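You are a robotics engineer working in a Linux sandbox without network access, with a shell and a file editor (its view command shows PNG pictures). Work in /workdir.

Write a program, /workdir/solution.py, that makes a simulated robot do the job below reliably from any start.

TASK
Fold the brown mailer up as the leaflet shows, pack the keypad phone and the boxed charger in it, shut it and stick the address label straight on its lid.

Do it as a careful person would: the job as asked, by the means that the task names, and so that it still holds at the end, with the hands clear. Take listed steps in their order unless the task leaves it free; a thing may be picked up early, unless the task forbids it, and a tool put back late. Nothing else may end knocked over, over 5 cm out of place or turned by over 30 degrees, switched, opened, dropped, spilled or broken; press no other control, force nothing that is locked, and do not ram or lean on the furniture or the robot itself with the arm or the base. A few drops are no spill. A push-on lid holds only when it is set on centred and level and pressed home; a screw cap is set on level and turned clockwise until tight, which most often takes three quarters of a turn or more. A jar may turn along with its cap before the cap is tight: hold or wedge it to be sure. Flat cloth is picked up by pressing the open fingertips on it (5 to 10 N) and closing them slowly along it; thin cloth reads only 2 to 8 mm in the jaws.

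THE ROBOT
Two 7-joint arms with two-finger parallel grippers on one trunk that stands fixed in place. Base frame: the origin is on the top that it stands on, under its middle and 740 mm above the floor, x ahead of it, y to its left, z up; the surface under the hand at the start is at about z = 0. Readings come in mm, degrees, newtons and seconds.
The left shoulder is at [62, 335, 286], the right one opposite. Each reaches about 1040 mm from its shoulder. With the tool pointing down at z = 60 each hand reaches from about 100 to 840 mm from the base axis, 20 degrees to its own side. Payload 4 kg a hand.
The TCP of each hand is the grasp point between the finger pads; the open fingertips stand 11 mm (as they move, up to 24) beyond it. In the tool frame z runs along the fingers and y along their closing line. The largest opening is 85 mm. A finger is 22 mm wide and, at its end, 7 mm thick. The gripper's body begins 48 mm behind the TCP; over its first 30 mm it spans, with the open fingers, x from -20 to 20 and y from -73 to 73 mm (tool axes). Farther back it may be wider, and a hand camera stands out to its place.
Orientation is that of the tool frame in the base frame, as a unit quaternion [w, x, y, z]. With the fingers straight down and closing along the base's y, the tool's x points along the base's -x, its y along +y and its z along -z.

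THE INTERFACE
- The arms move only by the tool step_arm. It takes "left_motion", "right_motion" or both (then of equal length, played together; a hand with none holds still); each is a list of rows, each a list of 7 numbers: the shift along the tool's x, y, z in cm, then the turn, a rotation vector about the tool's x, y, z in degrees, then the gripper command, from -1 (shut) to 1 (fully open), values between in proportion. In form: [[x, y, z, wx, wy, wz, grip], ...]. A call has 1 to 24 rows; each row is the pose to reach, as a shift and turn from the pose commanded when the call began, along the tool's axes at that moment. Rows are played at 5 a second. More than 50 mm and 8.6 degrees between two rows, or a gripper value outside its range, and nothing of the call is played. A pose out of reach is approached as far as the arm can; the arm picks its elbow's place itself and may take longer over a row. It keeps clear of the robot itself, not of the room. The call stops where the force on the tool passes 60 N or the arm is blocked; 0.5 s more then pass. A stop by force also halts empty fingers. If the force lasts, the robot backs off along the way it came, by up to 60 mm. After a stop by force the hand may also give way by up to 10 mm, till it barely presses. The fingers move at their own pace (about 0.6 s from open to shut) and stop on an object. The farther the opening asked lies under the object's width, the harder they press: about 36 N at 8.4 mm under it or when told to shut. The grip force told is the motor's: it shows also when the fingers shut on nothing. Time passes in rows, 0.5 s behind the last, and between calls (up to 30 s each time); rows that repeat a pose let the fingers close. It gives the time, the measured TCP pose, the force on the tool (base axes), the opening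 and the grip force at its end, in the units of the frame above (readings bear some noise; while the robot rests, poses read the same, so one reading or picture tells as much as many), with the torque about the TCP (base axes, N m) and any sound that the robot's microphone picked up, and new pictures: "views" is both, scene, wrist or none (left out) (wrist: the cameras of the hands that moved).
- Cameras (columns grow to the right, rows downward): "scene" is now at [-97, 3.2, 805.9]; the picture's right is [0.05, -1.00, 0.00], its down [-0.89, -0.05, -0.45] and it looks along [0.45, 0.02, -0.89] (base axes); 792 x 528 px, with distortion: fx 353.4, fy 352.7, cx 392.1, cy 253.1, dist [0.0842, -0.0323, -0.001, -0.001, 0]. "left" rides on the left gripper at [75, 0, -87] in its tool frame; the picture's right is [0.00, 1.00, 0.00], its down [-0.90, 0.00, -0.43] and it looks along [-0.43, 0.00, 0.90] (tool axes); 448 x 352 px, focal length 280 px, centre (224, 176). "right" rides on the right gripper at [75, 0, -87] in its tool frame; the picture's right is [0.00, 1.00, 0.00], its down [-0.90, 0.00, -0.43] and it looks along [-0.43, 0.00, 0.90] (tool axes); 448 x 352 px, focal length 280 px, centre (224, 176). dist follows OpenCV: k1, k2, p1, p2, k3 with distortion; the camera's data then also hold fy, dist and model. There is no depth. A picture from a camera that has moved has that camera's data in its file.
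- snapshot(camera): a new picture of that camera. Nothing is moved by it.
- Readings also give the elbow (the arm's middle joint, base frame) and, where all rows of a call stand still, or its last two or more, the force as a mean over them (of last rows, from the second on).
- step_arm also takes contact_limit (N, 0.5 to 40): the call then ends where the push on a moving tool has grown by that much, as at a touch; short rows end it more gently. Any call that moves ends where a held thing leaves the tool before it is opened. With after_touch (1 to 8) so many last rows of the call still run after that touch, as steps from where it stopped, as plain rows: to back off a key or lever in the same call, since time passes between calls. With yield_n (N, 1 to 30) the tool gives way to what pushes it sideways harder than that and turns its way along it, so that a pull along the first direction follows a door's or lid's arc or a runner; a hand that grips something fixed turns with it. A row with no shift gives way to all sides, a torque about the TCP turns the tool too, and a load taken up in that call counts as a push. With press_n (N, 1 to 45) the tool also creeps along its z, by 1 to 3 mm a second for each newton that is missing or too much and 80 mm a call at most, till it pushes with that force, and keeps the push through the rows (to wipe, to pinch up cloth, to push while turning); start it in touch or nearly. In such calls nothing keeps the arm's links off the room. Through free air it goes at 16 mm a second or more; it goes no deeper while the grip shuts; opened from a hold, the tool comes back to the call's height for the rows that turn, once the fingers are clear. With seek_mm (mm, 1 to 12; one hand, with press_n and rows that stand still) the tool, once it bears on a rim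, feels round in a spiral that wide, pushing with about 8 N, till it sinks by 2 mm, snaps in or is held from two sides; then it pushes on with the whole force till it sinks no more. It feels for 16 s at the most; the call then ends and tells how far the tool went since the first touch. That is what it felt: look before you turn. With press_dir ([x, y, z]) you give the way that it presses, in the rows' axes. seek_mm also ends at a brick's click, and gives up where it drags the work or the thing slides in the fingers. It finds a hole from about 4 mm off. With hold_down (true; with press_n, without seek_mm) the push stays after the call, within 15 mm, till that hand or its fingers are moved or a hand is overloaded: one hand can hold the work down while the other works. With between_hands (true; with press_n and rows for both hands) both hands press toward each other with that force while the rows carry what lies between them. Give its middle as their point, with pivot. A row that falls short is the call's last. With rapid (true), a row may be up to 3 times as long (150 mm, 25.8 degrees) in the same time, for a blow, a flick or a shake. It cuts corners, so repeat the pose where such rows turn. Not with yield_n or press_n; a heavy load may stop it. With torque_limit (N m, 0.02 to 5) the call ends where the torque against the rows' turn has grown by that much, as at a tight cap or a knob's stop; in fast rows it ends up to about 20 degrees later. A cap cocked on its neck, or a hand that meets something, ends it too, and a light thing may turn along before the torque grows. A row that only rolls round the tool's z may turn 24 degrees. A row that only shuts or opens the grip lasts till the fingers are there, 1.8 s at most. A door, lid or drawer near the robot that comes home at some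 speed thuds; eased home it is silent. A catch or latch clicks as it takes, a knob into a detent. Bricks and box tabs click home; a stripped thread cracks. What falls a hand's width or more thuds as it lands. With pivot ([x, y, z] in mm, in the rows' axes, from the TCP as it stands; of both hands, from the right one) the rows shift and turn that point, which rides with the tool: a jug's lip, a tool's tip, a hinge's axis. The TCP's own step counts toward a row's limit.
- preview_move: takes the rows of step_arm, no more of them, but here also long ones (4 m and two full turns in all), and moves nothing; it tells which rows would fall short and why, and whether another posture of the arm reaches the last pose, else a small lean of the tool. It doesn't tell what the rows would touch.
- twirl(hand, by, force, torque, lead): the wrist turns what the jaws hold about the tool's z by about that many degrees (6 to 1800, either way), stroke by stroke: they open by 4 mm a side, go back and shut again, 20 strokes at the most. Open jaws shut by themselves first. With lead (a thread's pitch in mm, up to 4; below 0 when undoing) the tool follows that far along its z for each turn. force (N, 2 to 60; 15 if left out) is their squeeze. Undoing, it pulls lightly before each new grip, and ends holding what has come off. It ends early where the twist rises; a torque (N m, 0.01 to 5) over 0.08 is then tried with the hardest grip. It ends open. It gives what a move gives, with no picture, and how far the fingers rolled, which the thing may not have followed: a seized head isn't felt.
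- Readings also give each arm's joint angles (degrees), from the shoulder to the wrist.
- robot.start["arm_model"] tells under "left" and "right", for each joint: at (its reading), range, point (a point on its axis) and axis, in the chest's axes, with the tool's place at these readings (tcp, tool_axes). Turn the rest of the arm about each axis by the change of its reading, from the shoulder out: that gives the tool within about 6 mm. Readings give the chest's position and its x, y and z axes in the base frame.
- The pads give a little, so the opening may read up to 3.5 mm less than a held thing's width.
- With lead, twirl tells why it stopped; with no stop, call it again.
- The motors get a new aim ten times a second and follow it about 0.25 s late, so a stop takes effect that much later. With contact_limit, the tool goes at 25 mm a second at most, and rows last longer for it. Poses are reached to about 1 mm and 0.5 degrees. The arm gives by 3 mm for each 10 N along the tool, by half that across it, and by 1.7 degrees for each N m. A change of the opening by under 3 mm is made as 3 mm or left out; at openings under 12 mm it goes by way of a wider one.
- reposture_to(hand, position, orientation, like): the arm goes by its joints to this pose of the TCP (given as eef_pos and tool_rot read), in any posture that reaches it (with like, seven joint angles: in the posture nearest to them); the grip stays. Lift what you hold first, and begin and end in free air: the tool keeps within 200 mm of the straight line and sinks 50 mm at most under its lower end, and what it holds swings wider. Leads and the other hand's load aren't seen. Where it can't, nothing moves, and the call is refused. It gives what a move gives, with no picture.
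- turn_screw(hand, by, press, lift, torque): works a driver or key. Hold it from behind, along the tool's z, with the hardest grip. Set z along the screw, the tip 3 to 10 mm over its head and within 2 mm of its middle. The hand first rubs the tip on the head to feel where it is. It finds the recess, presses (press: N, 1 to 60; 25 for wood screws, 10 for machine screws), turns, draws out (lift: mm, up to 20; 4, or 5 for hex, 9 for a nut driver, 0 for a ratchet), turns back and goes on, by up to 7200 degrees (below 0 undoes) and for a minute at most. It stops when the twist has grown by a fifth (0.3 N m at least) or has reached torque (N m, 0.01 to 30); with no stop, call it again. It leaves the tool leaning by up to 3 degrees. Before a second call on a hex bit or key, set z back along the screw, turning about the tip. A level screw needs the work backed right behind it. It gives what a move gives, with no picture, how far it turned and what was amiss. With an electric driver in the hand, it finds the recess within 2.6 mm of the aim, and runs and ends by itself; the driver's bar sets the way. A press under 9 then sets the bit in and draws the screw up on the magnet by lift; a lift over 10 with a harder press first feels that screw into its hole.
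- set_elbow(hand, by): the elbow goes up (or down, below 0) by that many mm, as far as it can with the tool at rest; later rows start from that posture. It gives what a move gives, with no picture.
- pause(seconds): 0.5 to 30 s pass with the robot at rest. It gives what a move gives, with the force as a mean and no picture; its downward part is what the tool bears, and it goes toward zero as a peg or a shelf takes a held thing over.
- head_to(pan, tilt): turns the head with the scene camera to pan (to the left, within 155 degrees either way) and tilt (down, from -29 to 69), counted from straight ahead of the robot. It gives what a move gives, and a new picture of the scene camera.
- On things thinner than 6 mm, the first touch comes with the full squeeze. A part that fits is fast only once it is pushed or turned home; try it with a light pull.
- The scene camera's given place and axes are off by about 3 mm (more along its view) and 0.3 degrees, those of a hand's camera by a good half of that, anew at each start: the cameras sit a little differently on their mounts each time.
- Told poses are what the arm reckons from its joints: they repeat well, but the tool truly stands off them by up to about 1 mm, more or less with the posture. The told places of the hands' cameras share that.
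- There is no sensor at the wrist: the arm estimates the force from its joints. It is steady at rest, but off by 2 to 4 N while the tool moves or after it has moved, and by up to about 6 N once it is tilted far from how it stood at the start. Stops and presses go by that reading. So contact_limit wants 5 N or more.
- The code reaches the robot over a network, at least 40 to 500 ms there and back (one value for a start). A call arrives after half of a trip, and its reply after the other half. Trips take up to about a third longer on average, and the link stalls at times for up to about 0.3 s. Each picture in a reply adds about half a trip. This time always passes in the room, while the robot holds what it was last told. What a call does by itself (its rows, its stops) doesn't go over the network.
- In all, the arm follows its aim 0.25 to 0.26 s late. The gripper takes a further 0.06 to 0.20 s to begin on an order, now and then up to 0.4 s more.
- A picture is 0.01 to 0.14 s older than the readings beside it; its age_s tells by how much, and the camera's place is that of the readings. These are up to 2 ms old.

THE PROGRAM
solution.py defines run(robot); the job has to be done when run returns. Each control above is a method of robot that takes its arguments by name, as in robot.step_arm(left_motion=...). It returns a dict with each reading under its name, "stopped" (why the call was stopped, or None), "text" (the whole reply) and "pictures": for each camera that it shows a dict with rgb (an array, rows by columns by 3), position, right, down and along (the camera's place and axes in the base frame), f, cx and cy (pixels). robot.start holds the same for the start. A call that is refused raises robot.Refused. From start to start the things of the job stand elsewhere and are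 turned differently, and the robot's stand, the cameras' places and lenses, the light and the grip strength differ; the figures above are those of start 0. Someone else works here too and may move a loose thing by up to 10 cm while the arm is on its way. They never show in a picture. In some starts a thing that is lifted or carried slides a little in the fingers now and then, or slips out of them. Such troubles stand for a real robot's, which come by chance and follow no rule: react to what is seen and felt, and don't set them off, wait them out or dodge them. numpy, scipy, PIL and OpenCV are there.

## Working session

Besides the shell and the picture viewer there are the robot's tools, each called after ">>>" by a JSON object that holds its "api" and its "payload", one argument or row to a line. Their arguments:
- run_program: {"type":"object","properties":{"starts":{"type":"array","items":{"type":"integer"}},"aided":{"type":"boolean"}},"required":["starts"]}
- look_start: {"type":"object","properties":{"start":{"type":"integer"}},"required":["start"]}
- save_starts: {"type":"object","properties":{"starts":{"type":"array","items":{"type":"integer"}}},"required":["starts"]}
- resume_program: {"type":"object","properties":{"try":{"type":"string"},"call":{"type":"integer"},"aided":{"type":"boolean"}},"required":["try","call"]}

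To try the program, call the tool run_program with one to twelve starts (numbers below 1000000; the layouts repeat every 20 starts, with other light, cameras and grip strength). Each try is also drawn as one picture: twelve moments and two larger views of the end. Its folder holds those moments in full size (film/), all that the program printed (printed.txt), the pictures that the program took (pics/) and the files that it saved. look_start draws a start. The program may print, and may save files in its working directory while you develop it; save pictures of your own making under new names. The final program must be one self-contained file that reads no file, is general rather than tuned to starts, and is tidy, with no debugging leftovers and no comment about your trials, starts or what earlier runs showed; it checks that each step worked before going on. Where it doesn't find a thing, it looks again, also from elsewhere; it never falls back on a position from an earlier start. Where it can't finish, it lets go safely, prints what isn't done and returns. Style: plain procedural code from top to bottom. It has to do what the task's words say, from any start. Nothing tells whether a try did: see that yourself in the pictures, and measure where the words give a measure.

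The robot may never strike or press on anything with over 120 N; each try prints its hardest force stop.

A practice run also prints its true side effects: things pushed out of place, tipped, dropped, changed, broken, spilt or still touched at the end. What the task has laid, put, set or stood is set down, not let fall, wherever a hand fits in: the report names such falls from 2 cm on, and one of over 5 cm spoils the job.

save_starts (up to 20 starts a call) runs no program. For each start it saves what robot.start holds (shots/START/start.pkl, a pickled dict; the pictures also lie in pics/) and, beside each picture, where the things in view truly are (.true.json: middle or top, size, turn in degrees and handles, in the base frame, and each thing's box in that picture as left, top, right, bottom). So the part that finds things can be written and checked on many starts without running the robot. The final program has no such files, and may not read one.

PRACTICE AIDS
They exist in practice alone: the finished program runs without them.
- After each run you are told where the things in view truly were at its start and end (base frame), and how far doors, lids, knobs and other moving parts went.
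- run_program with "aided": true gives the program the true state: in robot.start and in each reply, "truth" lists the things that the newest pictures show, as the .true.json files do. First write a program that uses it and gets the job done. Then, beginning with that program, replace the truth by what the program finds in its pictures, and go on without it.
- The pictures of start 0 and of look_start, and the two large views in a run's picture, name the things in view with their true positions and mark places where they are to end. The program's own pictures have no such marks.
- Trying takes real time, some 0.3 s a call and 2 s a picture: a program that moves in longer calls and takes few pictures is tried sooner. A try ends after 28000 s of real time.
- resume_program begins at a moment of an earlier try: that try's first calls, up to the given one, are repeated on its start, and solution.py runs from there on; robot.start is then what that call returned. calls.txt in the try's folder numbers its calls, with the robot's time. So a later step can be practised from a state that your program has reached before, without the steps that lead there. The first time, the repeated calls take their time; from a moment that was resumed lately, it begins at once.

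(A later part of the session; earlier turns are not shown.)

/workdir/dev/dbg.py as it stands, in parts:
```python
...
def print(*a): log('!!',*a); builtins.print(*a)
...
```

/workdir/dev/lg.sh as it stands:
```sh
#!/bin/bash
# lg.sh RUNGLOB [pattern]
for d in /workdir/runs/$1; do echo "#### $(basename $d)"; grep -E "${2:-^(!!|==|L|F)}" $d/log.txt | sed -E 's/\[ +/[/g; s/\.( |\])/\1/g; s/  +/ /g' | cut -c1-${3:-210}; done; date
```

>>> {"api": "run_program", "payload": {
  "starts": [150,152,155,157,158,159,165,167],
  "aided": true
}}

```text
start 150: the program ran to its end; ended at 805 s after 448 calls; force stops 0; side effects: none; picture: runs/053_start150/film.png
truly, at the start (base frame, mm): brown mailer middle [242.0, 54.0, 2.0], turned -56.0 degrees; keypad phone middle [284.0, 304.0, 8.0], turned 1.0 degrees; brown mailer inside top [245.0, 56.0, 3.0], turned -56.0 degrees; boxed charger middle [424.0, 341.0, 12.0], turned 26.0 degrees; address label middle [202.0, -310.0, 75.0], turned -57.0 degrees; brown mailer left lid wing middle [322.0, 240.0, 2.0], turned to 0.0 degrees (shut 90.0, open 0.0); brown mailer tuck flap middle [449.0, 193.0, 2.0], turned to -0.0 degrees (shut 90.0, open 0.0); brown mailer lid middle [383.0, 148.0, 2.0], turned to -0.0 degrees (shut 90.0, open 0.0); brown mailer right inner wall middle [353.0, -111.0, 2.0], turned to 0.0 degrees (shut 90.0, open 0.0); brown mailer right back ear middle [378.0, 2.0, 2.0], turned to 0.0 degrees (shut 90.0, open 0.0); brown mailer right wall top middle [334.0, -83.0, 2.0], turned to 0.0 degrees (shut 90.0, open 0.0); brown mailer left back ear middle [246.0, 200.0, 2.0], turned to 0.0 degrees (shut 90.0, open 0.0); brown mailer right lid wing middle [444.0, 57.0, 2.0], turned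 to 0.0 degrees (shut 90.0, open 0.0); brown mailer right outer wall middle [314.0, -54.0, 2.0], turned to -0.0 degrees (shut 90.0, open 0.0); brown mailer back wall middle [313.0, 102.0, 2.0], turned to -0.0 degrees (shut 90.0, open 0.0); leaflet middle [635.0, 405.0, 133.0], turned -91.0 degrees
truly, at the end (base frame, mm): brown mailer middle [410.0, 0.0, 2.0], turned 100.0 degrees; keypad phone middle [411.0, 508.0, 8.0], turned -2.0 degrees; brown mailer inside top [406.0, -1.0, 3.0], turned 100.0 degrees; boxed charger middle [424.0, 341.0, 12.0], turned 26.0 degrees; address label middle [202.0, -310.0, 75.0], turned -57.0 degrees; brown mailer left lid wing middle [369.0, -93.0, 122.0], turned to 95.3 degrees (shut 90.0, open 0.0); brown mailer tuck flap middle [336.0, -13.0, 174.0], turned to 83.3 degrees (shut 90.0, open 0.0); brown mailer left wall top middle [426.0, -94.0, 65.0], turned to 79.4 degrees (shut 90.0, open 0.0); brown mailer lid middle [334.0, -13.0, 112.0], turned to -24.5 degrees (shut 90.0, open 0.0); brown mailer left outer wall middle [426.0, -97.0, 33.0], turned to 89.6 degrees (shut 90.0, open 0.0); label feeder middle [233.0, -290.0, 38.0], turned -57.0 degrees; brown mailer left inner wall middle [425.0, -90.0, 35.0], turned to 99.8 degrees (shut 90.0, open 0.0); brown mailer left front ear middle [455.0, -89.0, 32.0], turned to 89.5 degrees (shut 90.0, open 0.0); leaflet middle [635.0, 405.0, 133.0], turned -91.0 degrees; brown mailer back wall middle [356.0, -9.0, 33.0], turned to 89.3 degrees (shut 90.0, open 0.0); brown mailer right lid wing middle [340.0, 72.0, 122.0], turned to 98.9 degrees (shut 90.0, open 0.0)
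truly, parts that move: brown mailer left lid wing turns from 90 (shut) to 0 (open) degrees: 0 at the start, 0 to 165.4 on the way, 95.3 at the end; brown mailer tuck flap turns from 90 (shut) to 0 (open) degrees: -0 at the start, -0 to 140.7 on the way, 83.3 at the end; brown mailer lid turns from 90 (shut) to 0 (open) degrees: -0 at the start, -52.3 to 9.6 on the way, -24.5 at the end; brown mailer right inner wall turns from 90 (shut) to 0 (open) degrees: 0 at the start, 0 to 109.6 on the way, 93.7 at the end; brown mailer right back ear turns from 90 (shut) to 0 (open) degrees: 0 at the start, -9 to 163.5 on the way, 89.5 at the end; brown mailer right wall top turns from 90 (shut) to 0 (open) degrees: 0 at the start, -0.8 to 98.8 on the way, 85.6 at the end; brown mailer left back ear turns from 90 (shut) to 0 (open) degrees: 0 at the start, -1 to 157.3 on the way, 89.5 at the end; brown mailer right lid wing turns from 90 (shut) to 0 (open) degrees: 0 at the start, -1.1 to 170.3 on the way, 98.9 at the end
Trying again: the mailer is not where it was
Trying again: the mailer is not where it was
Trying again: the mailer is not where it was
Stopped: the mailer is not where it was. Not done: packing the phone, packing the charger, shutting the lid, laying the label, pressing the label, clearing the hands.

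start 152: the program ran to its end; ended at 924 s after 473 calls; force stops 0; side effects: none; picture: runs/053_start152/film.png
truly, at the start (base frame, mm): brown mailer middle [241.0, 40.0, 2.0], turned -173.0 degrees; keypad phone middle [362.0, 196.0, 8.0], turned 0.0 degrees; brown mailer inside top [241.0, 36.0, 3.0], turned -173.0 degrees; boxed charger middle [270.0, 282.0, 12.0], turned -172.0 degrees; address label middle [435.0, -404.0, 75.0], turned -99.0 degrees; leaflet middle [645.0, 304.0, 133.0], turned -91.0 degrees; brown mailer left lid wing middle [371.0, -114.0, 2.0], turned to 0.0 degrees (shut 90.0, open 0.0); brown mailer left back ear middle [369.0, -28.0, 2.0], turned to 0.0 degrees (shut 90.0, open 0.0); brown mailer left front ear middle [348.0, 139.0, 2.0], turned to -0.0 degrees (shut 90.0, open 0.0); brown mailer lid middle [262.0, -128.0, 2.0], turned to -0.0 degrees (shut 90.0, open 0.0); brown mailer left inner wall middle [438.0, 65.0, 2.0], turned to 0.0 degrees (shut 90.0, open 0.0); brown mailer tuck flap middle [272.0, -207.0, 2.0], turned to -0.0 degrees (shut 90.0, open 0.0); brown mailer left wall top middle [404.0, 61.0, 2.0], turned to 0.0 degrees (shut 90.0, open 0.0); brown mailer left outer wall middle [370.0, 57.0, 2.0], turned to -0.0 degrees (shut 90.0, open 0.0); brown mailer back wall middle [252.0, -45.0, 2.0], turned to -0.0 degrees (shut 90.0, open 0.0); label feeder middle [472.0, -409.0, 38.0], turned -99.0 degrees
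truly, at the end (base frame, mm): brown mailer middle [396.0, -1.0, 2.0], turned 90.0 degrees; keypad phone middle [373.0, 445.0, 8.0], turned -37.0 degrees; brown mailer inside top [392.0, -1.0, 3.0], turned 90.0 degrees; boxed charger middle [473.0, 459.0, 12.0], turned 180.0 degrees; address label middle [435.0, -404.0, 75.0], turned -99.0 degrees; brown mailer left lid wing middle [339.0, -86.0, 122.0], turned to 94.8 degrees (shut 90.0, open 0.0); brown mailer left wall top middle [396.0, -96.0, 65.0], turned to 83.7 degrees (shut 90.0, open 0.0); brown mailer tuck flap middle [320.0, -1.0, 174.0], turned to 84.1 degrees (shut 90.0, open 0.0); brown mailer left outer wall middle [396.0, -99.0, 33.0], turned to 89.6 degrees (shut 90.0, open 0.0); brown mailer left inner wall middle [396.0, -92.0, 34.0], turned to 95.6 degrees (shut 90.0, open 0.0); brown mailer left front ear middle [426.0, -96.0, 32.0], turned to 89.5 degrees (shut 90.0, open 0.0); brown mailer lid middle [318.0, -1.0, 112.0], turned to -24.8 degrees (shut 90.0, open 0.0); leaflet middle [645.0, 304.0, 133.0], turned -91.0 degrees; label feeder middle [472.0, -409.0, 38.0], turned -99.0 degrees; brown mailer back wall middle [341.0, -1.0, 33.0], turned to 89.4 degrees (shut 90.0, open 0.0); brown mailer front wall middle [449.0, 0.0, 33.0], turned to 90.1 degrees (shut 90.0, open 0.0)
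truly, parts that move: brown mailer left lid wing turns from 90 (shut) to 0 (open) degrees: 0 at the start, 0 to 165.9 on the way, 94.8 at the end; brown mailer left back ear turns from 90 (shut) to 0 (open) degrees: 0 at the start, -8.9 to 159.2 on the way, 89.5 at the end; brown mailer left front ear turns from 90 (shut) to 0 (open) degrees: -0 at the start, -8.4 to 160.1 on the way, 89.5 at the end; brown mailer lid turns from 90 (shut) to 0 (open) degrees: -0 at the start, -51.9 to 10 on the way, -24.8 at the end; brown mailer left inner wall turns from 90 (shut) to 0 (open) degrees: 0 at the start, 0 to 110.5 on the way, 95.6 at the end; brown mailer tuck flap turns from 90 (shut) to 0 (open) degrees: -0 at the start, -0 to 141.1 on the way, 84.1 at the end; brown mailer left wall top turns from 90 (shut) to 0 (open) degrees: 0 at the start, 0 to 86.9 on the way, 83.7 at the end; brown mailer left outer wall turns from 90 (shut) to 0 (open) degrees: -0 at the start, -0.1 to 90.5 on the way, 89.6 at the end
Trying again: the mailer is not where it was
Trying again: the mailer is not where it was
Trying again: stopped in row 5 (left hand): the force on the tool changed by as much as was asked; the commanded pose now lies on the row's line, as far along as the tool got
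Stopped: the mailer is not where it was. Not done: packing the phone, packing the charger, shutting the lid, laying the label, pressing the label, clearing the hands.

start 155: the program ran to its end; ended at 626 s after 356 calls; force stops 0; side effects: post box flap is still touched; picture: runs/053_start155/film.png
truly, at the start (base frame, mm): brown mailer middle [488.0, 41.0, 2.0], turned 98.0 degrees; keypad phone middle [457.0, 451.0, 8.0], turned 151.0 degrees; brown mailer inside top [484.0, 41.0, 3.0], turned 98.0 degrees; boxed charger middle [266.0, 268.0, 12.0], turned -125.0 degrees; address label middle [249.0, -249.0, 75.0], turned -86.0 degrees; leaflet middle [641.0, 415.0, 133.0], turned -90.0 degrees; brown mailer right inner wall middle [459.0, 238.0, 2.0], turned to 0.0 degrees (shut 90.0, open 0.0); brown mailer left lid wing middle [337.0, -93.0, 2.0], turned to 0.0 degrees (shut 90.0, open 0.0); brown mailer left back ear middle [423.0, -89.0, 2.0], turned to 0.0 degrees (shut 90.0, open 0.0); label feeder middle [286.0, -247.0, 38.0], turned -86.0 degrees; brown mailer right wall top middle [464.0, 204.0, 2.0], turned to 0.0 degrees (shut 90.0, open 0.0); brown mailer lid middle [321.0, 16.0, 2.0], turned to -0.0 degrees (shut 90.0, open 0.0); brown mailer back wall middle [404.0, 29.0, 2.0], turned to -0.0 degrees (shut 90.0, open 0.0); brown mailer right front ear middle [554.0, 171.0, 2.0], turned to -0.0 degrees (shut 90.0, open 0.0); brown mailer left outer wall middle [507.0, -87.0, 2.0], turned to -0.0 degrees (shut 90.0, open 0.0); brown mailer left wall top middle [513.0, -122.0, 2.0], turned to 0.0 degrees (shut 90.0, open 0.0)
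truly, at the end (base frame, mm): brown mailer middle [461.0, -237.0, 94.0], turned 90.0 degrees; keypad phone middle [457.0, 451.0, 8.0], turned 151.0 degrees; brown mailer inside top [457.0, -237.0, 95.0], turned 90.0 degrees; boxed charger middle [353.0, 538.0, 12.0], turned -120.0 degrees; address label middle [249.0, -249.0, 75.0], turned -86.0 degrees; brown mailer front wall middle [514.0, -237.0, 126.0], turned to 90.4 degrees (shut 90.0, open 0.0); brown mailer lid middle [405.0, -237.0, 209.0], turned to -0.7 degrees (shut 90.0, open 0.0); brown mailer tuck flap middle [430.0, -238.0, 272.0], turned to 66.6 degrees (shut 90.0, open 0.0); brown mailer left wall top middle [460.0, -332.0, 157.0], turned to 80.4 degrees (shut 90.0, open 0.0); brown mailer left front ear middle [490.0, -332.0, 124.0], turned to 89.5 degrees (shut 90.0, open 0.0); brown mailer right front ear middle [490.0, -143.0, 124.0], turned to 91.9 degrees (shut 90.0, open 0.0); brown mailer left inner wall middle [460.0, -329.0, 127.0], turned to 98.9 degrees (shut 90.0, open 0.0); brown mailer back wall middle [406.0, -237.0, 125.0], turned to 90.4 degrees (shut 90.0, open 0.0); brown mailer left outer wall middle [460.0, -336.0, 125.0], turned to 89.6 degrees (shut 90.0, open 0.0); brown mailer right back ear middle [430.0, -144.0, 124.0], turned to 94.8 degrees (shut 90.0, open 0.0); brown mailer right lid wing middle [405.0, -127.0, 209.0], turned to 0.2 degrees (shut 90.0, open 0.0)
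truly, parts that move: brown mailer right inner wall turns from 90 (shut) to 0 (open) degrees: 0 at the start, -16.9 to 69.7 on the way, 0.9 at the end; brown mailer left lid wing turns from 90 (shut) to 0 (open) degrees: 0 at the start, 0 to 165.8 on the way, 86.7 at the end; brown mailer left back ear turns from 90 (shut) to 0 (open) degrees: 0 at the start, -5 to 158.6 on the way, 89.5 at the end; brown mailer right wall top turns from 90 (shut) to 0 (open) degrees: 0 at the start, -0.7 to 143.3 on the way, 70.1 at the end; brown mailer lid turns from 90 (shut) to 0 (open) degrees: -0 at the start, -4.5 to 10 on the way, -0.7 at the end; brown mailer back wall turns from 90 (shut) to 0 (open) degrees: -0 at the start, -0.1 to 138 on the way, 90.4 at the end; brown mailer right front ear turns from 90 (shut) to 0 (open) degrees: -0 at the start, -6.4 to 159.8 on the way, 91.9 at the end; brown mailer left outer wall turns from 90 (shut) to 0 (open) degrees: -0 at the start, -0 to 90.5 on the way, 89.6 at the end
Trying again: the side wall's tabs did not click home
Trying again: the side wall's tabs did not click home
Stopped: the mailer is not where it was. Not done: folding the other side, placing the mailer, packing the phone, packing the charger, shutting the lid, laying the label, pressing the label, clearing the hands.

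start 157: the program ran to its end; ended at 115 s after 51 calls; force stops 0; side effects: none; picture: runs/053_start157/film.png
truly, at the start (base frame, mm): brown mailer middle [397.0, -177.0, 2.0], turned -111.0 degrees; keypad phone middle [154.0, 209.0, 8.0], turned 18.0 degrees; brown mailer inside top [401.0, -178.0, 3.0], turned -111.0 degrees; boxed charger middle [118.0, -7.0, 12.0], turned 63.0 degrees; address label middle [352.0, -510.0, 75.0], turned -68.0 degrees; label feeder middle [386.0, -497.0, 38.0], turned -68.0 degrees; leaflet middle [607.0, 208.0, 133.0], turned -86.0 degrees; brown mailer right back ear middle [433.0, -318.0, 2.0], turned to 0.0 degrees (shut 90.0, open 0.0); brown mailer right lid wing middle [515.0, -341.0, 2.0], turned to 0.0 degrees (shut 90.0, open 0.0); brown mailer right inner wall middle [325.0, -362.0, 2.0], turned to 0.0 degrees (shut 90.0, open 0.0); brown mailer right wall top middle [337.0, -330.0, 2.0], turned to 0.0 degrees (shut 90.0, open 0.0); brown mailer left inner wall middle [469.0, 9.0, 2.0], turned to 0.0 degrees (shut 90.0, open 0.0); brown mailer right outer wall middle [350.0, -298.0, 2.0], turned to -0.0 degrees (shut 90.0, open 0.0); brown mailer left wall top middle [457.0, -23.0, 2.0], turned to 0.0 degrees (shut 90.0, open 0.0); brown mailer left back ear middle [518.0, -96.0, 2.0], turned to 0.0 degrees (shut 90.0, open 0.0); brown mailer left outer wall middle [444.0, -56.0, 2.0], turned to -0.0 degrees (shut 90.0, open 0.0)
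truly, at the end (base frame, mm): brown mailer middle [400.0, -177.0, 2.0], turned -110.0 degrees; keypad phone middle [154.0, 209.0, 8.0], turned 18.0 degrees; brown mailer inside top [404.0, -178.0, 3.0], turned -110.0 degrees; boxed charger middle [118.0, -7.0, 12.0], turned 63.0 degrees; address label middle [352.0, -510.0, 75.0], turned -68.0 degrees; leaflet middle [608.0, 208.0, 133.0], turned -86.0 degrees; brown mailer left front ear middle [384.0, -44.0, 31.0], turned to -1.3 degrees (shut 90.0, open 0.0); brown mailer left inner wall middle [469.0, 10.0, 2.0], turned to -0.0 degrees (shut 90.0, open 0.0); brown mailer left wall top middle [457.0, -22.0, 2.0], turned to -0.0 degrees (shut 90.0, open 0.0); brown mailer left outer wall middle [445.0, -55.0, 2.0], turned to 0.1 degrees (shut 90.0, open 0.0); brown mailer front wall middle [344.0, -156.0, 32.0], turned to 79.2 degrees (shut 90.0, open 0.0); brown mailer left back ear middle [520.0, -94.0, 2.0], turned to 0.0 degrees (shut 90.0, open 0.0)
truly, parts that move: brown mailer right back ear turns from 90 (shut) to 0 (open) degrees: 0 at the start, 0 to 0 on the way, 0 at the end; brown mailer right lid wing turns from 90 (shut) to 0 (open) degrees: 0 at the start, 0 to 0 on the way, 0 at the end; brown mailer right inner wall turns from 90 (shut) to 0 (open) degrees: 0 at the start, 0 to 0 on the way, 0 at the end; brown mailer right wall top turns from 90 (shut) to 0 (open) degrees: 0 at the start, 0 to 0 on the way, 0 at the end; brown mailer left inner wall turns from 90 (shut) to 0 (open) degrees: 0 at the start, 0 to 0 on the way, -0 at the end; brown mailer right outer wall turns from 90 (shut) to 0 (open) degrees: -0 at the start, -0 to 0.2 on the way, 0.1 at the end; brown mailer left wall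 top turns from 90 (shut) to 0 (open) degrees: 0 at the start, 0 to 0 on the way, -0 at the end; brown mailer left back ear turns from 90 (shut) to 0 (open) degrees: 0 at the start, 0 to 0 on the way, 0 at the end
Trying again: a pose was out of reach
Trying again: there is no clear way for the arm
Stopped: there is no clear way for the arm. Not done: raising the other end, raising the lid, folding the back wall, folding one side, folding the other side, placing the mailer, packing the phone, packing the charger, shutting the lid, laying the label, pressing the label, clearing the hands.

start 158: the program ran to its end; ended at 637 s after 314 calls; force stops 1, the hardest at 67 N; side effects: none; picture: runs/053_start158/film.png
truly, at the start (base frame, mm): brown mailer middle [441.0, -66.0, 2.0], turned 104.0 degrees; keypad phone middle [205.0, 146.0, 8.0], turned 143.0 degrees; brown mailer inside top [437.0, -67.0, 3.0], turned 104.0 degrees; boxed charger middle [422.0, 321.0, 12.0], turned 157.0 degrees; address label middle [240.0, -404.0, 75.0], turned -70.0 degrees; brown mailer right inner wall middle [394.0, 128.0, 2.0], turned to 0.0 degrees (shut 90.0, open 0.0); brown mailer right wall top middle [402.0, 94.0, 2.0], turned to 0.0 degrees (shut 90.0, open 0.0); brown mailer left inner wall middle [488.0, -259.0, 2.0], turned to 0.0 degrees (shut 90.0, open 0.0); brown mailer left wall top middle [480.0, -226.0, 2.0], turned to 0.0 degrees (shut 90.0, open 0.0); brown mailer left outer wall middle [472.0, -192.0, 2.0], turned to -0.0 degrees (shut 90.0, open 0.0); brown mailer right outer wall middle [410.0, 60.0, 2.0], turned to -0.0 degrees (shut 90.0, open 0.0); brown mailer right front ear middle [495.0, 69.0, 2.0], turned to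 -0.0 degrees (shut 90.0, open 0.0); brown mailer left back ear middle [387.0, -201.0, 2.0], turned to 0.0 degrees (shut 90.0, open 0.0); brown mailer left front ear middle [551.0, -161.0, 2.0], turned to -0.0 degrees (shut 90.0, open 0.0); leaflet middle [642.0, 308.0, 133.0], turned -91.0 degrees; brown mailer right back ear middle [331.0, 30.0, 2.0], turned to 0.0 degrees (shut 90.0, open 0.0)
truly, at the end (base frame, mm): brown mailer middle [399.0, 49.0, 2.0], turned 104.0 degrees; keypad phone middle [415.0, 436.0, 8.0], turned 149.0 degrees; brown mailer inside top [395.0, 48.0, 3.0], turned 104.0 degrees; boxed charger middle [310.0, 481.0, 12.0], turned 0.0 degrees; address label middle [240.0, -404.0, 75.0], turned -70.0 degrees; brown mailer right front ear middle [428.0, 178.0, 31.0], turned to -0.6 degrees (shut 90.0, open 0.0); brown mailer front wall middle [457.0, 63.0, 32.0], turned to 80.9 degrees (shut 90.0, open 0.0); brown mailer left lid wing middle [350.0, -77.0, 115.0], turned to -0.5 degrees (shut 90.0, open 0.0); brown mailer tuck flap middle [340.0, 34.0, 175.0], turned to 81.7 degrees (shut 90.0, open 0.0); brown mailer right outer wall middle [368.0, 175.0, 2.0], turned to 0.1 degrees (shut 90.0, open 0.0); brown mailer right lid wing middle [298.0, 137.0, 115.0], turned to 0.2 degrees (shut 90.0, open 0.0); brown mailer left inner wall middle [435.0, -97.0, 53.0], turned to 8.5 degrees (shut 90.0, open 0.0); brown mailer left front ear middle [456.0, -34.0, 35.0], turned to 92.9 degrees (shut 90.0, open 0.0); brown mailer lid middle [324.0, 30.0, 115.0], turned to 0.7 degrees (shut 90.0, open 0.0); brown mailer right back ear middle [312.0, 150.0, 31.0], turned to -1.0 degrees (shut 90.0, open 0.0); brown mailer back wall middle [340.0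, 34.0, 33.0], turned to 78.1 degrees (shut 90.0, open 0.0)
truly, parts that move: brown mailer right inner wall turns from 90 (shut) to 0 (open) degrees: 0 at the start, 0 to 0.8 on the way, 0.5 at the end; brown mailer right wall top turns from 90 (shut) to 0 (open) degrees: 0 at the start, -0.7 to 0 on the way, -0.1 at the end; brown mailer left inner wall turns from 90 (shut) to 0 (open) degrees: 0 at the start, -33.5 to 119.9 on the way, 8.5 at the end; brown mailer left wall top turns from 90 (shut) to 0 (open) degrees: 0 at the start, 0 to 152.8 on the way, 83.8 at the end; brown mailer left outer wall turns from 90 (shut) to 0 (open) degrees: -0 at the start, -0 to 90.5 on the way, 13.6 at the end; brown mailer right outer wall turns from 90 (shut) to 0 (open) degrees: -0 at the start, -0 to 1.6 on the way, 0.1 at the end; brown mailer right front ear turns from 90 (shut) to 0 (open) degrees: -0 at the start, -6 to -0 on the way, -0.6 at the end; brown mailer left back ear turns from 90 (shut) to 0 (open) degrees: 0 at the start, -11.5 to 158.5 on the way, 91.4 at the end
Trying again: the side wall's tabs did not click home
Trying again: the side wall's tabs did not click home
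Stopped: the side wall's tabs did not click home. Not done: folding one side, folding the other side, placing the mailer, packing the phone, packing the charger, shutting the lid, laying the label, pressing the label, clearing the hands.

start 159: the program ran to its end; ended at 519 s after 240 calls; force stops 0; side effects: none; picture: runs/053_start159/film.png
truly, at the start (base frame, mm): brown mailer middle [315.0, 219.0, 2.0], turned 65.0 degrees; keypad phone middle [247.0, 473.0, 8.0], turned 1.0 degrees; brown mailer inside top [311.0, 220.0, 3.0], turned 65.0 degrees; boxed charger middle [425.0, 512.0, 12.0], turned -100.0 degrees; address label middle [203.0, -204.0, 75.0], turned -124.0 degrees; brown mailer left front ear middle [340.0, 75.0, 2.0], turned to -0.0 degrees (shut 90.0, open 0.0); brown mailer left outer wall middle [259.0, 101.0, 2.0], turned to -0.0 degrees (shut 90.0, open 0.0); brown mailer left wall top middle [244.0, 70.0, 2.0], turned to 0.0 degrees (shut 90.0, open 0.0); brown mailer front wall middle [392.0, 182.0, 2.0], turned to 0.0 degrees (shut 90.0, open 0.0); leaflet middle [632.0, 484.0, 133.0], turned -91.0 degrees; brown mailer left inner wall middle [229.0, 39.0, 2.0], turned to 0.0 degrees (shut 90.0, open 0.0); brown mailer right inner wall middle [400.0, 398.0, 2.0], turned to 0.0 degrees (shut 90.0, open 0.0); brown mailer right wall top middle [386.0, 367.0, 2.0], turned to 0.0 degrees (shut 90.0, open 0.0); brown mailer right back ear middle [290.0, 362.0, 2.0], turned to 0.0 degrees (shut 90.0, open 0.0); brown mailer right outer wall middle [371.0, 336.0, 2.0], turned to -0.0 degrees (shut 90.0, open 0.0); brown mailer left back ear middle [188.0, 148.0, 2.0], turned to 0.0 degrees (shut 90.0, open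 0.0)
truly, at the end (base frame, mm): brown mailer middle [472.0, -28.0, 2.0], turned 90.0 degrees; keypad phone middle [247.0, 473.0, 8.0], turned 1.0 degrees; brown mailer inside top [468.0, -28.0, 3.0], turned 90.0 degrees; boxed charger middle [425.0, 512.0, 12.0], turned -100.0 degrees; address label middle [203.0, -204.0, 75.0], turned -124.0 degrees; brown mailer left lid wing middle [394.0, -138.0, 114.0], turned to 1.4 degrees (shut 90.0, open 0.0); brown mailer tuck flap middle [408.0, -28.0, 173.0], turned to 85.8 degrees (shut 90.0, open 0.0); brown mailer left inner wall middle [473.0, -139.0, 71.0], turned to 69.3 degrees (shut 90.0, open 0.0); brown mailer right front ear middle [531.0, 92.0, 31.0], turned to -0.8 degrees (shut 90.0, open 0.0); brown mailer left wall top middle [473.0, -167.0, 53.0], turned to 33.8 degrees (shut 90.0, open 0.0); brown mailer front wall middle [531.0, -27.0, 32.0], turned to 80.4 degrees (shut 90.0, open 0.0); brown mailer right lid wing middle [391.0, 82.0, 114.0], turned to 0.3 degrees (shut 90.0, open 0.0); brown mailer lid middle [392.0, -28.0, 114.0], turned to 0.7 degrees (shut 90.0, open 0.0); brown mailer left outer wall middle [473.0, -146.0, 26.0], turned to 50.0 degrees (shut 90.0, open 0.0); brown mailer left back ear middle [435.0, -124.0, 36.0], turned to 87.7 degrees (shut 90.0, open 0.0); brown mailer right outer wall middle [471.0, 102.0, 2.0], turned to 0.2 degrees (shut 90.0, open 0.0)
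truly, parts that move: brown mailer left front ear turns from 90 (shut) to 0 (open) degrees: -0 at the start, -4.5 to 160.2 on the way, 89.5 at the end; brown mailer left outer wall turns from 90 (shut) to 0 (open) degrees: -0 at the start, -0 to 90.5 on the way, 50 at the end; brown mailer left wall top turns from 90 (shut) to 0 (open) degrees: 0 at the start, 0 to 63.1 on the way, 33.8 at the end; brown mailer front wall turns from 90 (shut) to 0 (open) degrees: 0 at the start, 0 to 137 on the way, 80.4 at the end; brown mailer left inner wall turns from 90 (shut) to 0 (open) degrees: 0 at the start, 0 to 120.7 on the way, 69.3 at the end; brown mailer right inner wall turns from 90 (shut) to 0 (open) degrees: 0 at the start, 0 to 0.8 on the way, 0.5 at the end; brown mailer right wall top turns from 90 (shut) to 0 (open) degrees: 0 at the start, -0.7 to 0 on the way, -0 at the end; brown mailer right back ear turns from 90 (shut) to 0 (open) degrees: 0 at the start, -8.9 to 0.4 on the way, -0.7 at the end
Trying again: the side wall's tabs did not click home
Trying again: the mailer is not where it was
Stopped: the mailer is not where it was. Not done: folding one side, folding the other side, placing the mailer, packing the phone, packing the charger, shutting the lid, laying the label, pressing the label, clearing the hands.

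start 165: the program ran to its end; ended at 630 s after 340 calls; force stops 2, the hardest at 65 N; side effects: none; picture: runs/053_start165/film.png
truly, at the start (base frame, mm): brown mailer middle [344.0, 218.0, 2.0], turned -84.0 degrees; keypad phone middle [167.0, 581.0, 8.0], turned 146.0 degrees; brown mailer inside top [348.0, 219.0, 3.0], turned -84.0 degrees; boxed charger middle [375.0, 647.0, 12.0], turned -42.0 degrees; address label middle [240.0, -131.0, 75.0], turned -54.0 degrees; brown mailer right wall top middle [362.0, 55.0, 2.0], turned to 0.0 degrees (shut 90.0, open 0.0); brown mailer right inner wall middle [365.0, 20.0, 2.0], turned to 0.0 degrees (shut 90.0, open 0.0); brown mailer right outer wall middle [358.0, 89.0, 2.0], turned to -0.0 degrees (shut 90.0, open 0.0); label feeder middle [270.0, -109.0, 38.0], turned -54.0 degrees; brown mailer right back ear middle [440.0, 109.0, 2.0], turned to 0.0 degrees (shut 90.0, open 0.0); brown mailer right front ear middle [273.0, 91.0, 2.0], turned to -0.0 degrees (shut 90.0, open 0.0); brown mailer right lid wing middle [525.0, 127.0, 2.0], turned to 0.0 degrees (shut 90.0, open 0.0); brown mailer back wall middle [429.0, 228.0, 2.0], turned to -0.0 degrees (shut 90.0, open 0.0); brown mailer front wall middle [259.0, 209.0, 2.0], turned to 0.0 degrees (shut 90.0, open 0.0); brown mailer left inner wall middle [323.0, 416.0, 2.0], turned to 0.0 degrees (shut 90.0, open 0.0); brown mailer lid middle [513.0, 237.0, 2.0], turned to -0.0 degrees (shut 90.0, open 0.0)
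truly, at the end (base frame, mm): brown mailer middle [459.0, -58.0, 2.0], turned 91.0 degrees; keypad phone middle [167.0, 581.0, 8.0], turned 146.0 degrees; brown mailer inside top [455.0, -58.0, 3.0], turned 91.0 degrees; boxed charger middle [375.0, 647.0, 12.0], turned -42.0 degrees; address label middle [240.0, -131.0, 75.0], turned -54.0 degrees; brown mailer left wall top middle [461.0, -153.0, 65.0], turned to 79.1 degrees (shut 90.0, open 0.0); brown mailer left lid wing middle [427.0, -147.0, 118.0], turned to 87.2 degrees (shut 90.0, open 0.0); brown mailer right lid wing middle [400.0, 51.0, 117.0], turned to -0.6 degrees (shut 90.0, open 0.0); brown mailer left inner wall middle [461.0, -150.0, 35.0], turned to 100.1 degrees (shut 90.0, open 0.0); brown mailer front wall middle [513.0, -57.0, 33.0], turned to 90.4 degrees (shut 90.0, open 0.0); brown mailer tuck flap middle [427.0, -59.0, 178.0], turned to 72.5 degrees (shut 90.0, open 0.0); brown mailer left outer wall middle [461.0, -157.0, 33.0], turned to 89.7 degrees (shut 90.0, open 0.0); brown mailer right inner wall middle [457.0, 84.0, 65.0], turned to 5.9 degrees (shut 90.0, open 0.0); brown mailer lid middle [402.0, -59.0, 117.0], turned to -0.4 degrees (shut 90.0, open 0.0); brown mailer right front ear middle [488.0, 38.0, 31.0], turned to 88.7 degrees (shut 90.0, open 0.0); brown mailer right back ear middle [427.0, 33.0, 32.0], turned to 97.7 degrees (shut 90.0, open 0.0)
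truly, parts that move: brown mailer right wall top turns from 90 (shut) to 0 (open) degrees: 0 at the start, -0.8 to 139.5 on the way, 77.5 at the end; brown mailer right inner wall turns from 90 (shut) to 0 (open) degrees: 0 at the start, -19.2 to 97.6 on the way, 5.9 at the end; brown mailer right outer wall turns from 90 (shut) to 0 (open) degrees: -0 at the start, -0 to 90.4 on the way, 26.4 at the end; brown mailer right back ear turns from 90 (shut) to 0 (open) degrees: 0 at the start, -6.4 to 166.6 on the way, 97.7 at the end; brown mailer right front ear turns from 90 (shut) to 0 (open) degrees: -0 at the start, -3.5 to 158 on the way, 88.7 at the end; brown mailer right lid wing turns from 90 (shut) to 0 (open) degrees: 0 at the start, -0.9 to 0.3 on the way, -0.6 at the end; brown mailer back wall turns from 90 (shut) to 0 (open) degrees: -0 at the start, -0.2 to 138.9 on the way, 88.6 at the end; brown mailer front wall turns from 90 (shut) to 0 (open) degrees: 0 at the start, 0 to 136.4 on the way, 90.4 at the end
Trying again: the mailer is not where it was
Trying again: the side wall's tabs did not click home
Stopped: the side wall's tabs did not click home. Not done: folding the other side, placing the mailer, packing the phone, packing the charger, shutting the lid, laying the label, pressing the label, clearing the hands.

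start 167: the program ran to its end; ended at 631 s after 370 calls; force stops 0; side effects: post box flap is still touched; picture: runs/053_start167/film.png
truly, at the start (base frame, mm): brown mailer middle [287.0, 155.0, 2.0], turned 9.0 degrees; keypad phone middle [501.0, 317.0, 8.0], turned 97.0 degrees; brown mailer inside top [286.0, 159.0, 3.0], turned 9.0 degrees; boxed charger middle [543.0, 492.0, 12.0], turned 147.0 degrees; address label middle [158.0, -158.0, 75.0], turned -157.0 degrees; brown mailer right front ear middle [417.0, 90.0, 2.0], turned to -0.0 degrees (shut 90.0, open 0.0); brown mailer front wall middle [300.0, 70.0, 2.0], turned to 0.0 degrees (shut 90.0, open 0.0); brown mailer right outer wall middle [415.0, 175.0, 2.0], turned to -0.0 degrees (shut 90.0, open 0.0); brown mailer right wall top middle [450.0, 180.0, 2.0], turned to 0.0 degrees (shut 90.0, open 0.0); brown mailer right inner wall middle [484.0, 186.0, 2.0], turned to 0.0 degrees (shut 90.0, open 0.0); brown mailer right back ear middle [391.0, 256.0, 2.0], turned to 0.0 degrees (shut 90.0, open 0.0); brown mailer left front ear middle [183.0, 53.0, 2.0], turned to -0.0 degrees (shut 90.0, open 0.0); brown mailer back wall middle [274.0, 239.0, 2.0], turned to -0.0 degrees (shut 90.0, open 0.0); brown mailer left outer wall middle [159.0, 134.0, 2.0], turned to -0.0 degrees (shut 90.0, open 0.0); brown mailer left wall top middle [124.0, 129.0, 2.0], turned to 0.0 degrees (shut 90.0, open 0.0); brown mailer left back ear middle [157.0, 219.0, 2.0], turned to 0.0 degrees (shut 90.0, open 0.0)
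truly, at the end (base frame, mm): brown mailer middle [362.0, 296.0, 6.0], turned 90.0 degrees; keypad phone middle [501.0, 317.0, 8.0], turned 97.0 degrees; brown mailer inside top [358.0, 296.0, 8.0], turned 90.0 degrees; boxed charger middle [543.0, 492.0, 12.0], turned 147.0 degrees; address label middle [158.0, -158.0, 75.0], turned -157.0 degrees; brown mailer left wall top middle [362.0, 204.0, 74.0], turned to 78.6 degrees (shut 90.0, open 0.0); brown mailer left lid wing middle [331.0, 213.0, 126.0], turned to 87.0 degrees (shut 90.0, open 0.0); brown mailer front wall middle [416.0, 297.0, 37.0], turned to 90.4 degrees (shut 90.0, open 0.0); brown mailer right lid wing middle [307.0, 411.0, 116.0], turned to 0.1 degrees (shut 90.0, open 0.0); brown mailer left inner wall middle [362.0, 206.0, 44.0], turned to 100.6 degrees (shut 90.0, open 0.0); brown mailer left outer wall middle [362.0, 199.0, 43.0], turned to 89.7 degrees (shut 90.0, open 0.0); brown mailer tuck flap middle [333.0, 304.0, 182.0], turned to 73.8 degrees (shut 90.0, open 0.0); brown mailer lid middle [307.0, 301.0, 122.0], turned to -1.2 degrees (shut 90.0, open 0.0); brown mailer right inner wall middle [361.0, 437.0, 48.0], turned to 36.7 degrees (shut 90.0, open 0.0); brown mailer back wall middle [308.0, 297.0, 38.0], turned to 90.3 degrees (shut 90.0, open 0.0); brown mailer right front ear middle [391.0, 392.0, 32.0], turned to 91.1 degrees (shut 90.0, open 0.0)
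truly, parts that move: brown mailer right front ear turns from 90 (shut) to 0 (open) degrees: -0 at the start, -4.8 to 158.2 on the way, 91.1 at the end; brown mailer front wall turns from 90 (shut) to 0 (open) degrees: 0 at the start, 0 to 137.2 on the way, 90.4 at the end; brown mailer right outer wall turns from 90 (shut) to 0 (open) degrees: -0 at the start, -0.8 to 90.4 on the way, 16.1 at the end; brown mailer right wall top turns from 90 (shut) to 0 (open) degrees: 0 at the start, -0.9 to 140 on the way, 76.7 at the end; brown mailer right inner wall turns from 90 (shut) to 0 (open) degrees: 0 at the start, -0.1 to 95.9 on the way, 36.7 at the end; brown mailer right back ear turns from 90 (shut) to 0 (open) degrees: 0 at the start, -6.7 to 166.6 on the way, 89.1 at the end; brown mailer left front ear turns from 90 (shut) to 0 (open) degrees: -0 at the start, -4.8 to 157 on the way, 89.5 at the end; brown mailer back wall turns from 90 (shut) to 0 (open) degrees: -0 at the start, -0.1 to 139.3 on the way, 90.3 at the end
Trying again: the mailer is not where it was
Trying again: the side wall's tabs did not click home
Stopped: the side wall's tabs did not click home. Not done: folding the other side, placing the mailer, packing the phone, packing the charger, shutting the lid, laying the label, pressing the label, clearing the hands.
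```

```bash
cd /workdir; for s in 150 152 155 158 159 165 167; do echo "## $s"; dev/lg.sh 053_start$s '.' 200 | awk '/Trying again/{exit} {print}' | grep -E 'roll_side|^L.*raise_side' | grep -v '\^' | sed -E 's/^m[0-9]+ roll_side t[0-9]+ //; s/ e[0-9]+$//; s/^L[0-9]+ raise_side/\nL/; s/V0.*A0...//; s/(TF|FW|[LR]FE|[LR]BE|LIW|LWT|LLW)[0-9\/]+ ?//g; s/!! m[0-9]+ roll_side//' | tr '\n' '|' | sed -E 's/\|\|/\n/g' | sed -E 's/[LR]\[-?250[^|]*\|//g' | cut -c1-420; echo; done
```

```text
## 150
|L [503 -123 92] err[0.3 0.1 0.7]  BW79/72 LOW37|R[-92 -4 102] F[-1 -1 1] w61.6| ['right hand out of reach, approached as far as the arm can: row 1']|R[-77 -4 73] F[-1 0 2] w61.6|R[-88 -4 26] F[3 -1 4] w23.2|R[-92 -4 28] F[-1 -0 0] w19.1| ['stopped in row 2 (right hand): the held thing left the tool; the commanded pose is now the measured one']|R[-91 -4 28] F[-1 -1 -0] w19.1|R[-95 -4 30] F[-3 -1 -4] w9.7|R[-96 -4 17]

## 152
|L [380 87 99] err[-0.6 -0 -0.1]  BW79/72 LOW37|R[-91 -4 103] F[-0 0 3] w62.4|R[-77 -4 73] F[0 1 4] w62.4|R[-88 -4 27] F[1 -0 6] w23.5|R[-91 -4 29] F[0 -0 4] w19.2| ['stopped in row 2 (right hand): the held thing left the tool; the commanded pose is now the measured one']|R[-91 -4 29] F[1 0 4] w19.2|R[-95 -4 30] F[3 -1 1] w9.1|R[-96 -4 18] F[1 -1 0] w9.6|R[-95 -4 23] F[2 0 2] w26.4|R[-95 -3 77] F[1 1 1] w0.0|R[-95 -4

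## 155
|L [504 -124 89] err[0.7 -1.3 -0.3]  BW73 LOW37|R[-92 -4 102] F[-1 -1 1] w61.5| ['right hand out of reach, approached as far as the arm can: row 1']|R[-76 -4 73] F[-1 -0 3] w62.1|R[-88 -4 26] F[0 -1 6] w21.3|R[-91 -4 28] F[-1 0 -0] w18.3| ['stopped in row 2 (right hand): the held thing left the tool; the commanded pose is now the measured one']|R[-91 -4 28] F[-1 0 -0] w18.3|R[-94 -4 31] F[-0 -0 -2] w9.3|R[-95 -4 19] 
L [460 -243 91] err[0.5 -0.8 -0.1]  BW86 LOW91 ROW35| ['left hand out of reach, approached as far as the arm can: row 1']| ['left hand out of reach, approached as far as the arm can: row 1']|L[92 -4 101] F[1 2 1] w61.5|L[77 -4 73] F[1 2 1] w62.1|L[90 -6 29] F[1 1 0] w22.8| ['stopped in row 10 (left hand): the held thing left the tool; the commanded pose is now the measured one']|L[89 -7 29] F[4 0 7] w22.8|L[91 -5 29]

## 158
|L [399 42 99] err[1.4 -0.6 -0.2]  BW75 LOW37|R[-92 -4 102] F[-1 1 1] w61.6|R[-77 -3 73] F[1 -0 1] w61.9|R[-87 -4 26] F[-0 2 5] w23.5|R[-90 -3 27] F[3 -0 -2] w19.9|R[-95 -3 30] F[2 -0 -1] w9.2|R[-94 -4 18] F[2 -1 -1] w9.2|R[-94 -4 24] F[2 -1 -1] w26.9|R[-95 -3 78] F[-0 0 -1] w0.0|R[-94 -4 71] F[-1 1 2] w0.0|R[-90 -4 69] F[1 11 31] w0.0|R[-95 -3 85] F[-1 -0 -2] w0.0|

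## 159
|L [477 -33 88] err[1.5 -2.1 -1.4]  BW75 LOW38|R[-249 0 35] F[-1 0 0] w0.0|R[-91 -4 102] F[-3 -0 2] w62.0|R[-77 -4 73] F[-3 1 2] w62.0|R[-86 -4 25] F[1 0 2] w23.5|R[-90 -3 27] F[2 -0 -3] w18.5|R[-94 -3 29] F[1 -0 -6] w9.2|R[-94 -4 19] F[2 -1 -3] w9.2|R[-95 -3 24] F[0 0 0] w26.4|R[-95 -4 77] F[-1 -0 -0] w0.0|R[-95 -3 70] F[-3 -1 -0] w0.0|R[-92 -4 68] F[-2 10 33] w0.0|R[-95 -4 85] F[-1 -1 -1] w0.0|

## 165
|L [458 -3 89] err[0.4 -1.4 -1.2]  BW74/70 LOW38|R[-91 -4 102] F[-2 0 1] w62.1|R[-77 -4 73] F[-2 -3 1] w62.1|R[-87 -5 27] F[0 -0 3] w23.5|R[-90 -4 29] F[0 1 -2] w19.7| ['stopped in row 2 (right hand): the held thing left the tool; the commanded pose is now the measured one']|R[-91 -4 28] F[0 2 -0] w19.7|R[-95 -4 30] F[2 1 -2] w9.6|R[-95 -4 18] F[1 -1 -5] w9.6|R[-96 -4 23] F[-2 1 -2] w25.5|R[-96 -4 77] F[1 -1 -2] w0.0

## 167
|L [350 268 100] err[0.9 -1.6 -0.4]  BW76/72 LOW37| ['right hand out of reach, approached as far as the arm can: row 1']| ['right hand out of reach, approached as far as the arm can: row 1']|R[-114 -4 106] F[-2 0 2] w20.0|R[-91 -4 101] F[-2 -0 4] w62.3|R[-77 -4 73] F[-2 0 4] w62.3|R[-87 -4 27] F[1 -2 6] w22.9|R[-89 -3 27] F[-1 -1 3] w18.8| ['stopped in row 2 (right hand): the held thing left the tool; the commanded p
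```

```bash
cd /workdir; for s in 150 152 155 158 159 165 167; do echo "## $s"; dev/lg.sh 053_start$s '.' 200 | awk '/click home/{exit} {print}' | grep -E 'roll_side' | grep -v '\^' | grep -v 'out of reach\|held thing' | sed -E 's/^m[0-9]+ roll_side t[0-9]+ //; s/ e[0-9]+$//; s/!! m[0-9]+ roll_side//' | grep -vE 'w(6[0-9]|[24]0)\.|250|249|251| (78|77|85|84)\]|^L[0-9]' | sed -E 's/^([LR])\[(-?[0-9]+) (-?[0-9]+) (-?[0-9]+)\] F\[(-?[0-9]+) (-?[0-9]+) (-?[0-9]+)\]/\2,\4 F\7/' | tr '\n' '|' | cut -c1-520; echo; done; dev/lg.sh 053_start150 '^m.*\^' | wc -l; dev/lg.sh 053_start150 '.' 150 | grep -B1 '\^' | sed -n '1,8p'
```

```text
## 150
-88,26 F4 w23.2|-92,28 F0 w19.1|-91,28 F-0 w19.1|-95,30 F-4 w9.7|-96,17 F-7 w9.7|-94,24 F-2 w25.5|-95,70 F-2 w0.0|-94,67 F27 w0.0| ['heard: click, click']|-200,100 F-2 w0.0|88,28 F7 w23.2|90,28 F-0 w22.1|96,31 F4 w9.2|95,17 F-2 w9.7| ['heard: click, click']|95,24 F1 w25.5|97,76 F-2 w0.0|96,70 F2 w0.0|95,67 F23 w0.0|94,86 F-0 w0.0|200,100 F0 w0.0|

## 152
-88,27 F6 w23.5|-91,29 F4 w19.2|-91,29 F4 w19.2|-95,30 F1 w9.1|-96,18 F0 w9.6|-95,23 F2 w26.4|-95,69 F3 w0.0|-94,67 F33 w0.0| ['heard: click, click']|-200,99 F2 w0.0|88,27 F8 w23.5|89,28 F0 w22.1|94,31 F2 w10.8|95,17 F-5 w9.6| ['heard: click, click']|95,25 F2 w25.7|95,71 F2 w0.0|94,67 F27 w0.0|200,100 F2 w0.0|

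## 155
-88,26 F6 w21.3|-91,28 F-0 w18.3|-91,28 F-0 w18.3|-94,31 F-2 w9.3|-95,19 F-4 w9.3|-95,24 F-1 w25.5|-95,70 F1 w0.0|-94,67 F31 w0.0| ['heard: click, click']|-200,101 F-0 w0.0|90,29 F0 w22.8|89,29 F7 w22.8|91,29 F2 w21.6|93,26 F2 w26.7|

## 158
-87,26 F5 w23.5|-90,27 F-2 w19.9|-95,30 F-1 w9.2|-94,18 F-1 w9.2|-94,24 F-1 w26.9|-94,71 F2 w0.0|-90,69 F31 w0.0|

## 159
-86,25 F2 w23.5|-90,27 F-3 w18.5|-94,29 F-6 w9.2|-94,19 F-3 w9.2|-95,24 F0 w26.4|-95,70 F-0 w0.0|-92,68 F33 w0.0|

## 165
-87,27 F3 w23.5|-90,29 F-2 w19.7|-91,28 F-0 w19.7|-95,30 F-2 w9.6|-95,18 F-5 w9.6|-96,23 F-2 w25.5|-96,69 F0 w0.0|-95,67 F31 w0.0| ['heard: click, click']|-201,100 F-1 w0.0|88,27 F1 w24.4|88,25 F4 w24.1|91,27 F-2 w22.0|94,31 F-3 w15.1|95,25 F2 w26.1|

## 167
-87,27 F6 w22.9|-89,27 F3 w18.8|-90,28 F3 w18.3|-94,30 F-2 w9.6|-95,19 F-2 w9.6|-95,24 F1 w25.5|-95,70 F1 w0.0|-93,68 F24 w0.0| ['heard: click, click']|-200,101 F2 w0.0|86,26 F9 w23.5|89,26 F0 w22.3|93,29 F-1 w14.8|95,25 F4 w26.1|

20
L59 raise_end [425 -90 0] err[-0.3 -0.6 0.4] 56:0/65:0/75:1 A0.98 FW82
m60 hold t124 R^[-25 146 21] F[1 -1 -2] w0.0 e73
--
m61 hold t126 R[-27 145 4] F[-2 -10 23] w0.0 e99
m62 hold t127 R^[-27 145 4] F[-4 -10 23] w0.0 e38
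--
m71 let_go t147 R[-27 146 14] F[1 -2 -3] w0.0 e33
m72 raise_end t148 L^[-28 248 40] F[-0 0 1] w0.0 e48
```

```bash
cd /workdir; for s in 159 165; do dev/lg.sh 053_start$s '^(L|!! Try)' 190 | sed -n '/raise_side/,$p' | grep -E -B1 'raise_side|Trying' | grep -v '^--' | head -8 | cut -c1-190; done; for s in 150 152 155 158 159 165 167; do grep -E '^m[0-9]+ .* e[0-9]+' runs/053_start$s/log.txt | python -c "
import sys,re
last={};o=[]
for l in sys.stdin:
    for h,k,e in re.findall(r' ([LR])([~^]?)\[[^\]]*\] F\[[^\]]*\] w[\d.]+ e(\d+)',l):
        if k=='^': o.append(f'{last.get(h)}>{e}')
        last[h]=e
print(len(o),*o[:16])"; done
```

```text
L187 raise_side [477 -33 88] err[1.5 -2.1 -1.4] V0.95 72:0/62:10/90:2 A0.97 FW92 TF91 BW75 LFE90 LBE90 LOW38
!! Trying again: the side wall's tabs did not click home
L219 fold_side [472 -29 90] err[0.2 -0.9 0.1] 7:83/8:58/71:15 FW92/80 TF89/86 BW78 LFE90 LBE90 LOW38/50 ?LWT=34 ?LIW=69
!! Trying again: the mailer is not where it was
L191 raise_side [458 -3 89] err[0.4 -1.4 -1.2] V0.95 41:1/69:8/120:0 A0.97 FW92 TF83 BW74/70 LFE90 LBE90 LOW38
L240 slide [455 -45 90] err[-1 8 0] 1:70/85:33 FW90 TF82/67 BW89 LFE90 LBE90 LOW90 LWT87/79 LIW92/100 LLW96
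!! Trying again: the mailer is not where it was
L281 fold_ear [458 -54 91] err[-0.2 0.1 0.5] V1.00 77:7/101:4/107:0 A0.98 FW90 TF79 BW90 LFE90 LBE90 LOW91 LWT87/79 LIW92/100 LLW96 RFE90 RBE90/98
L295 raise_side [459 -55 92] err[-0.1 0.3 0.9] V0.96 66:8/105:0/104:0 A0.98 FW90 TF79/68 BW90 LFE90 LBE90 LOW91 LWT87/79 LIW92/100 LLW96 RFE90 RBE90/98 ROW37
!! Trying again: the side wall's tabs did not click home
18 124>73 99>38 72>48 110>57 75>45 128>129 170>105 128>12 86>66 73>55 77>57 180>32 71>46 126>40 72>45 165>29
29 88>70 207>38 83>56 78>53 71>45 93>64 61>19 24>24 31>31 26>26 93>15 128>27 99>1 82>57 89>65 96>79
10 77>51 76>56 82>70 187>56 99>40 123>35 136>53 91>26 81>66 94>6
13 40>40 42>43 43>43 82>60 92>2 98>31 22>22 75>55 30>30 24>24 75>46 154>47 84>61
4 102>38 76>49 172>59 92>66
12 77>52 82>60 75>48 199>42 80>51 96>74 72>48 182>24 72>43 97>14 162>70 79>48
19 75>48 85>67 71>48 105>44 94>6 45>45 76>51 135>65 34>33 65>42 105>42 46>46 91>13 51>51 96>12 108>58
```

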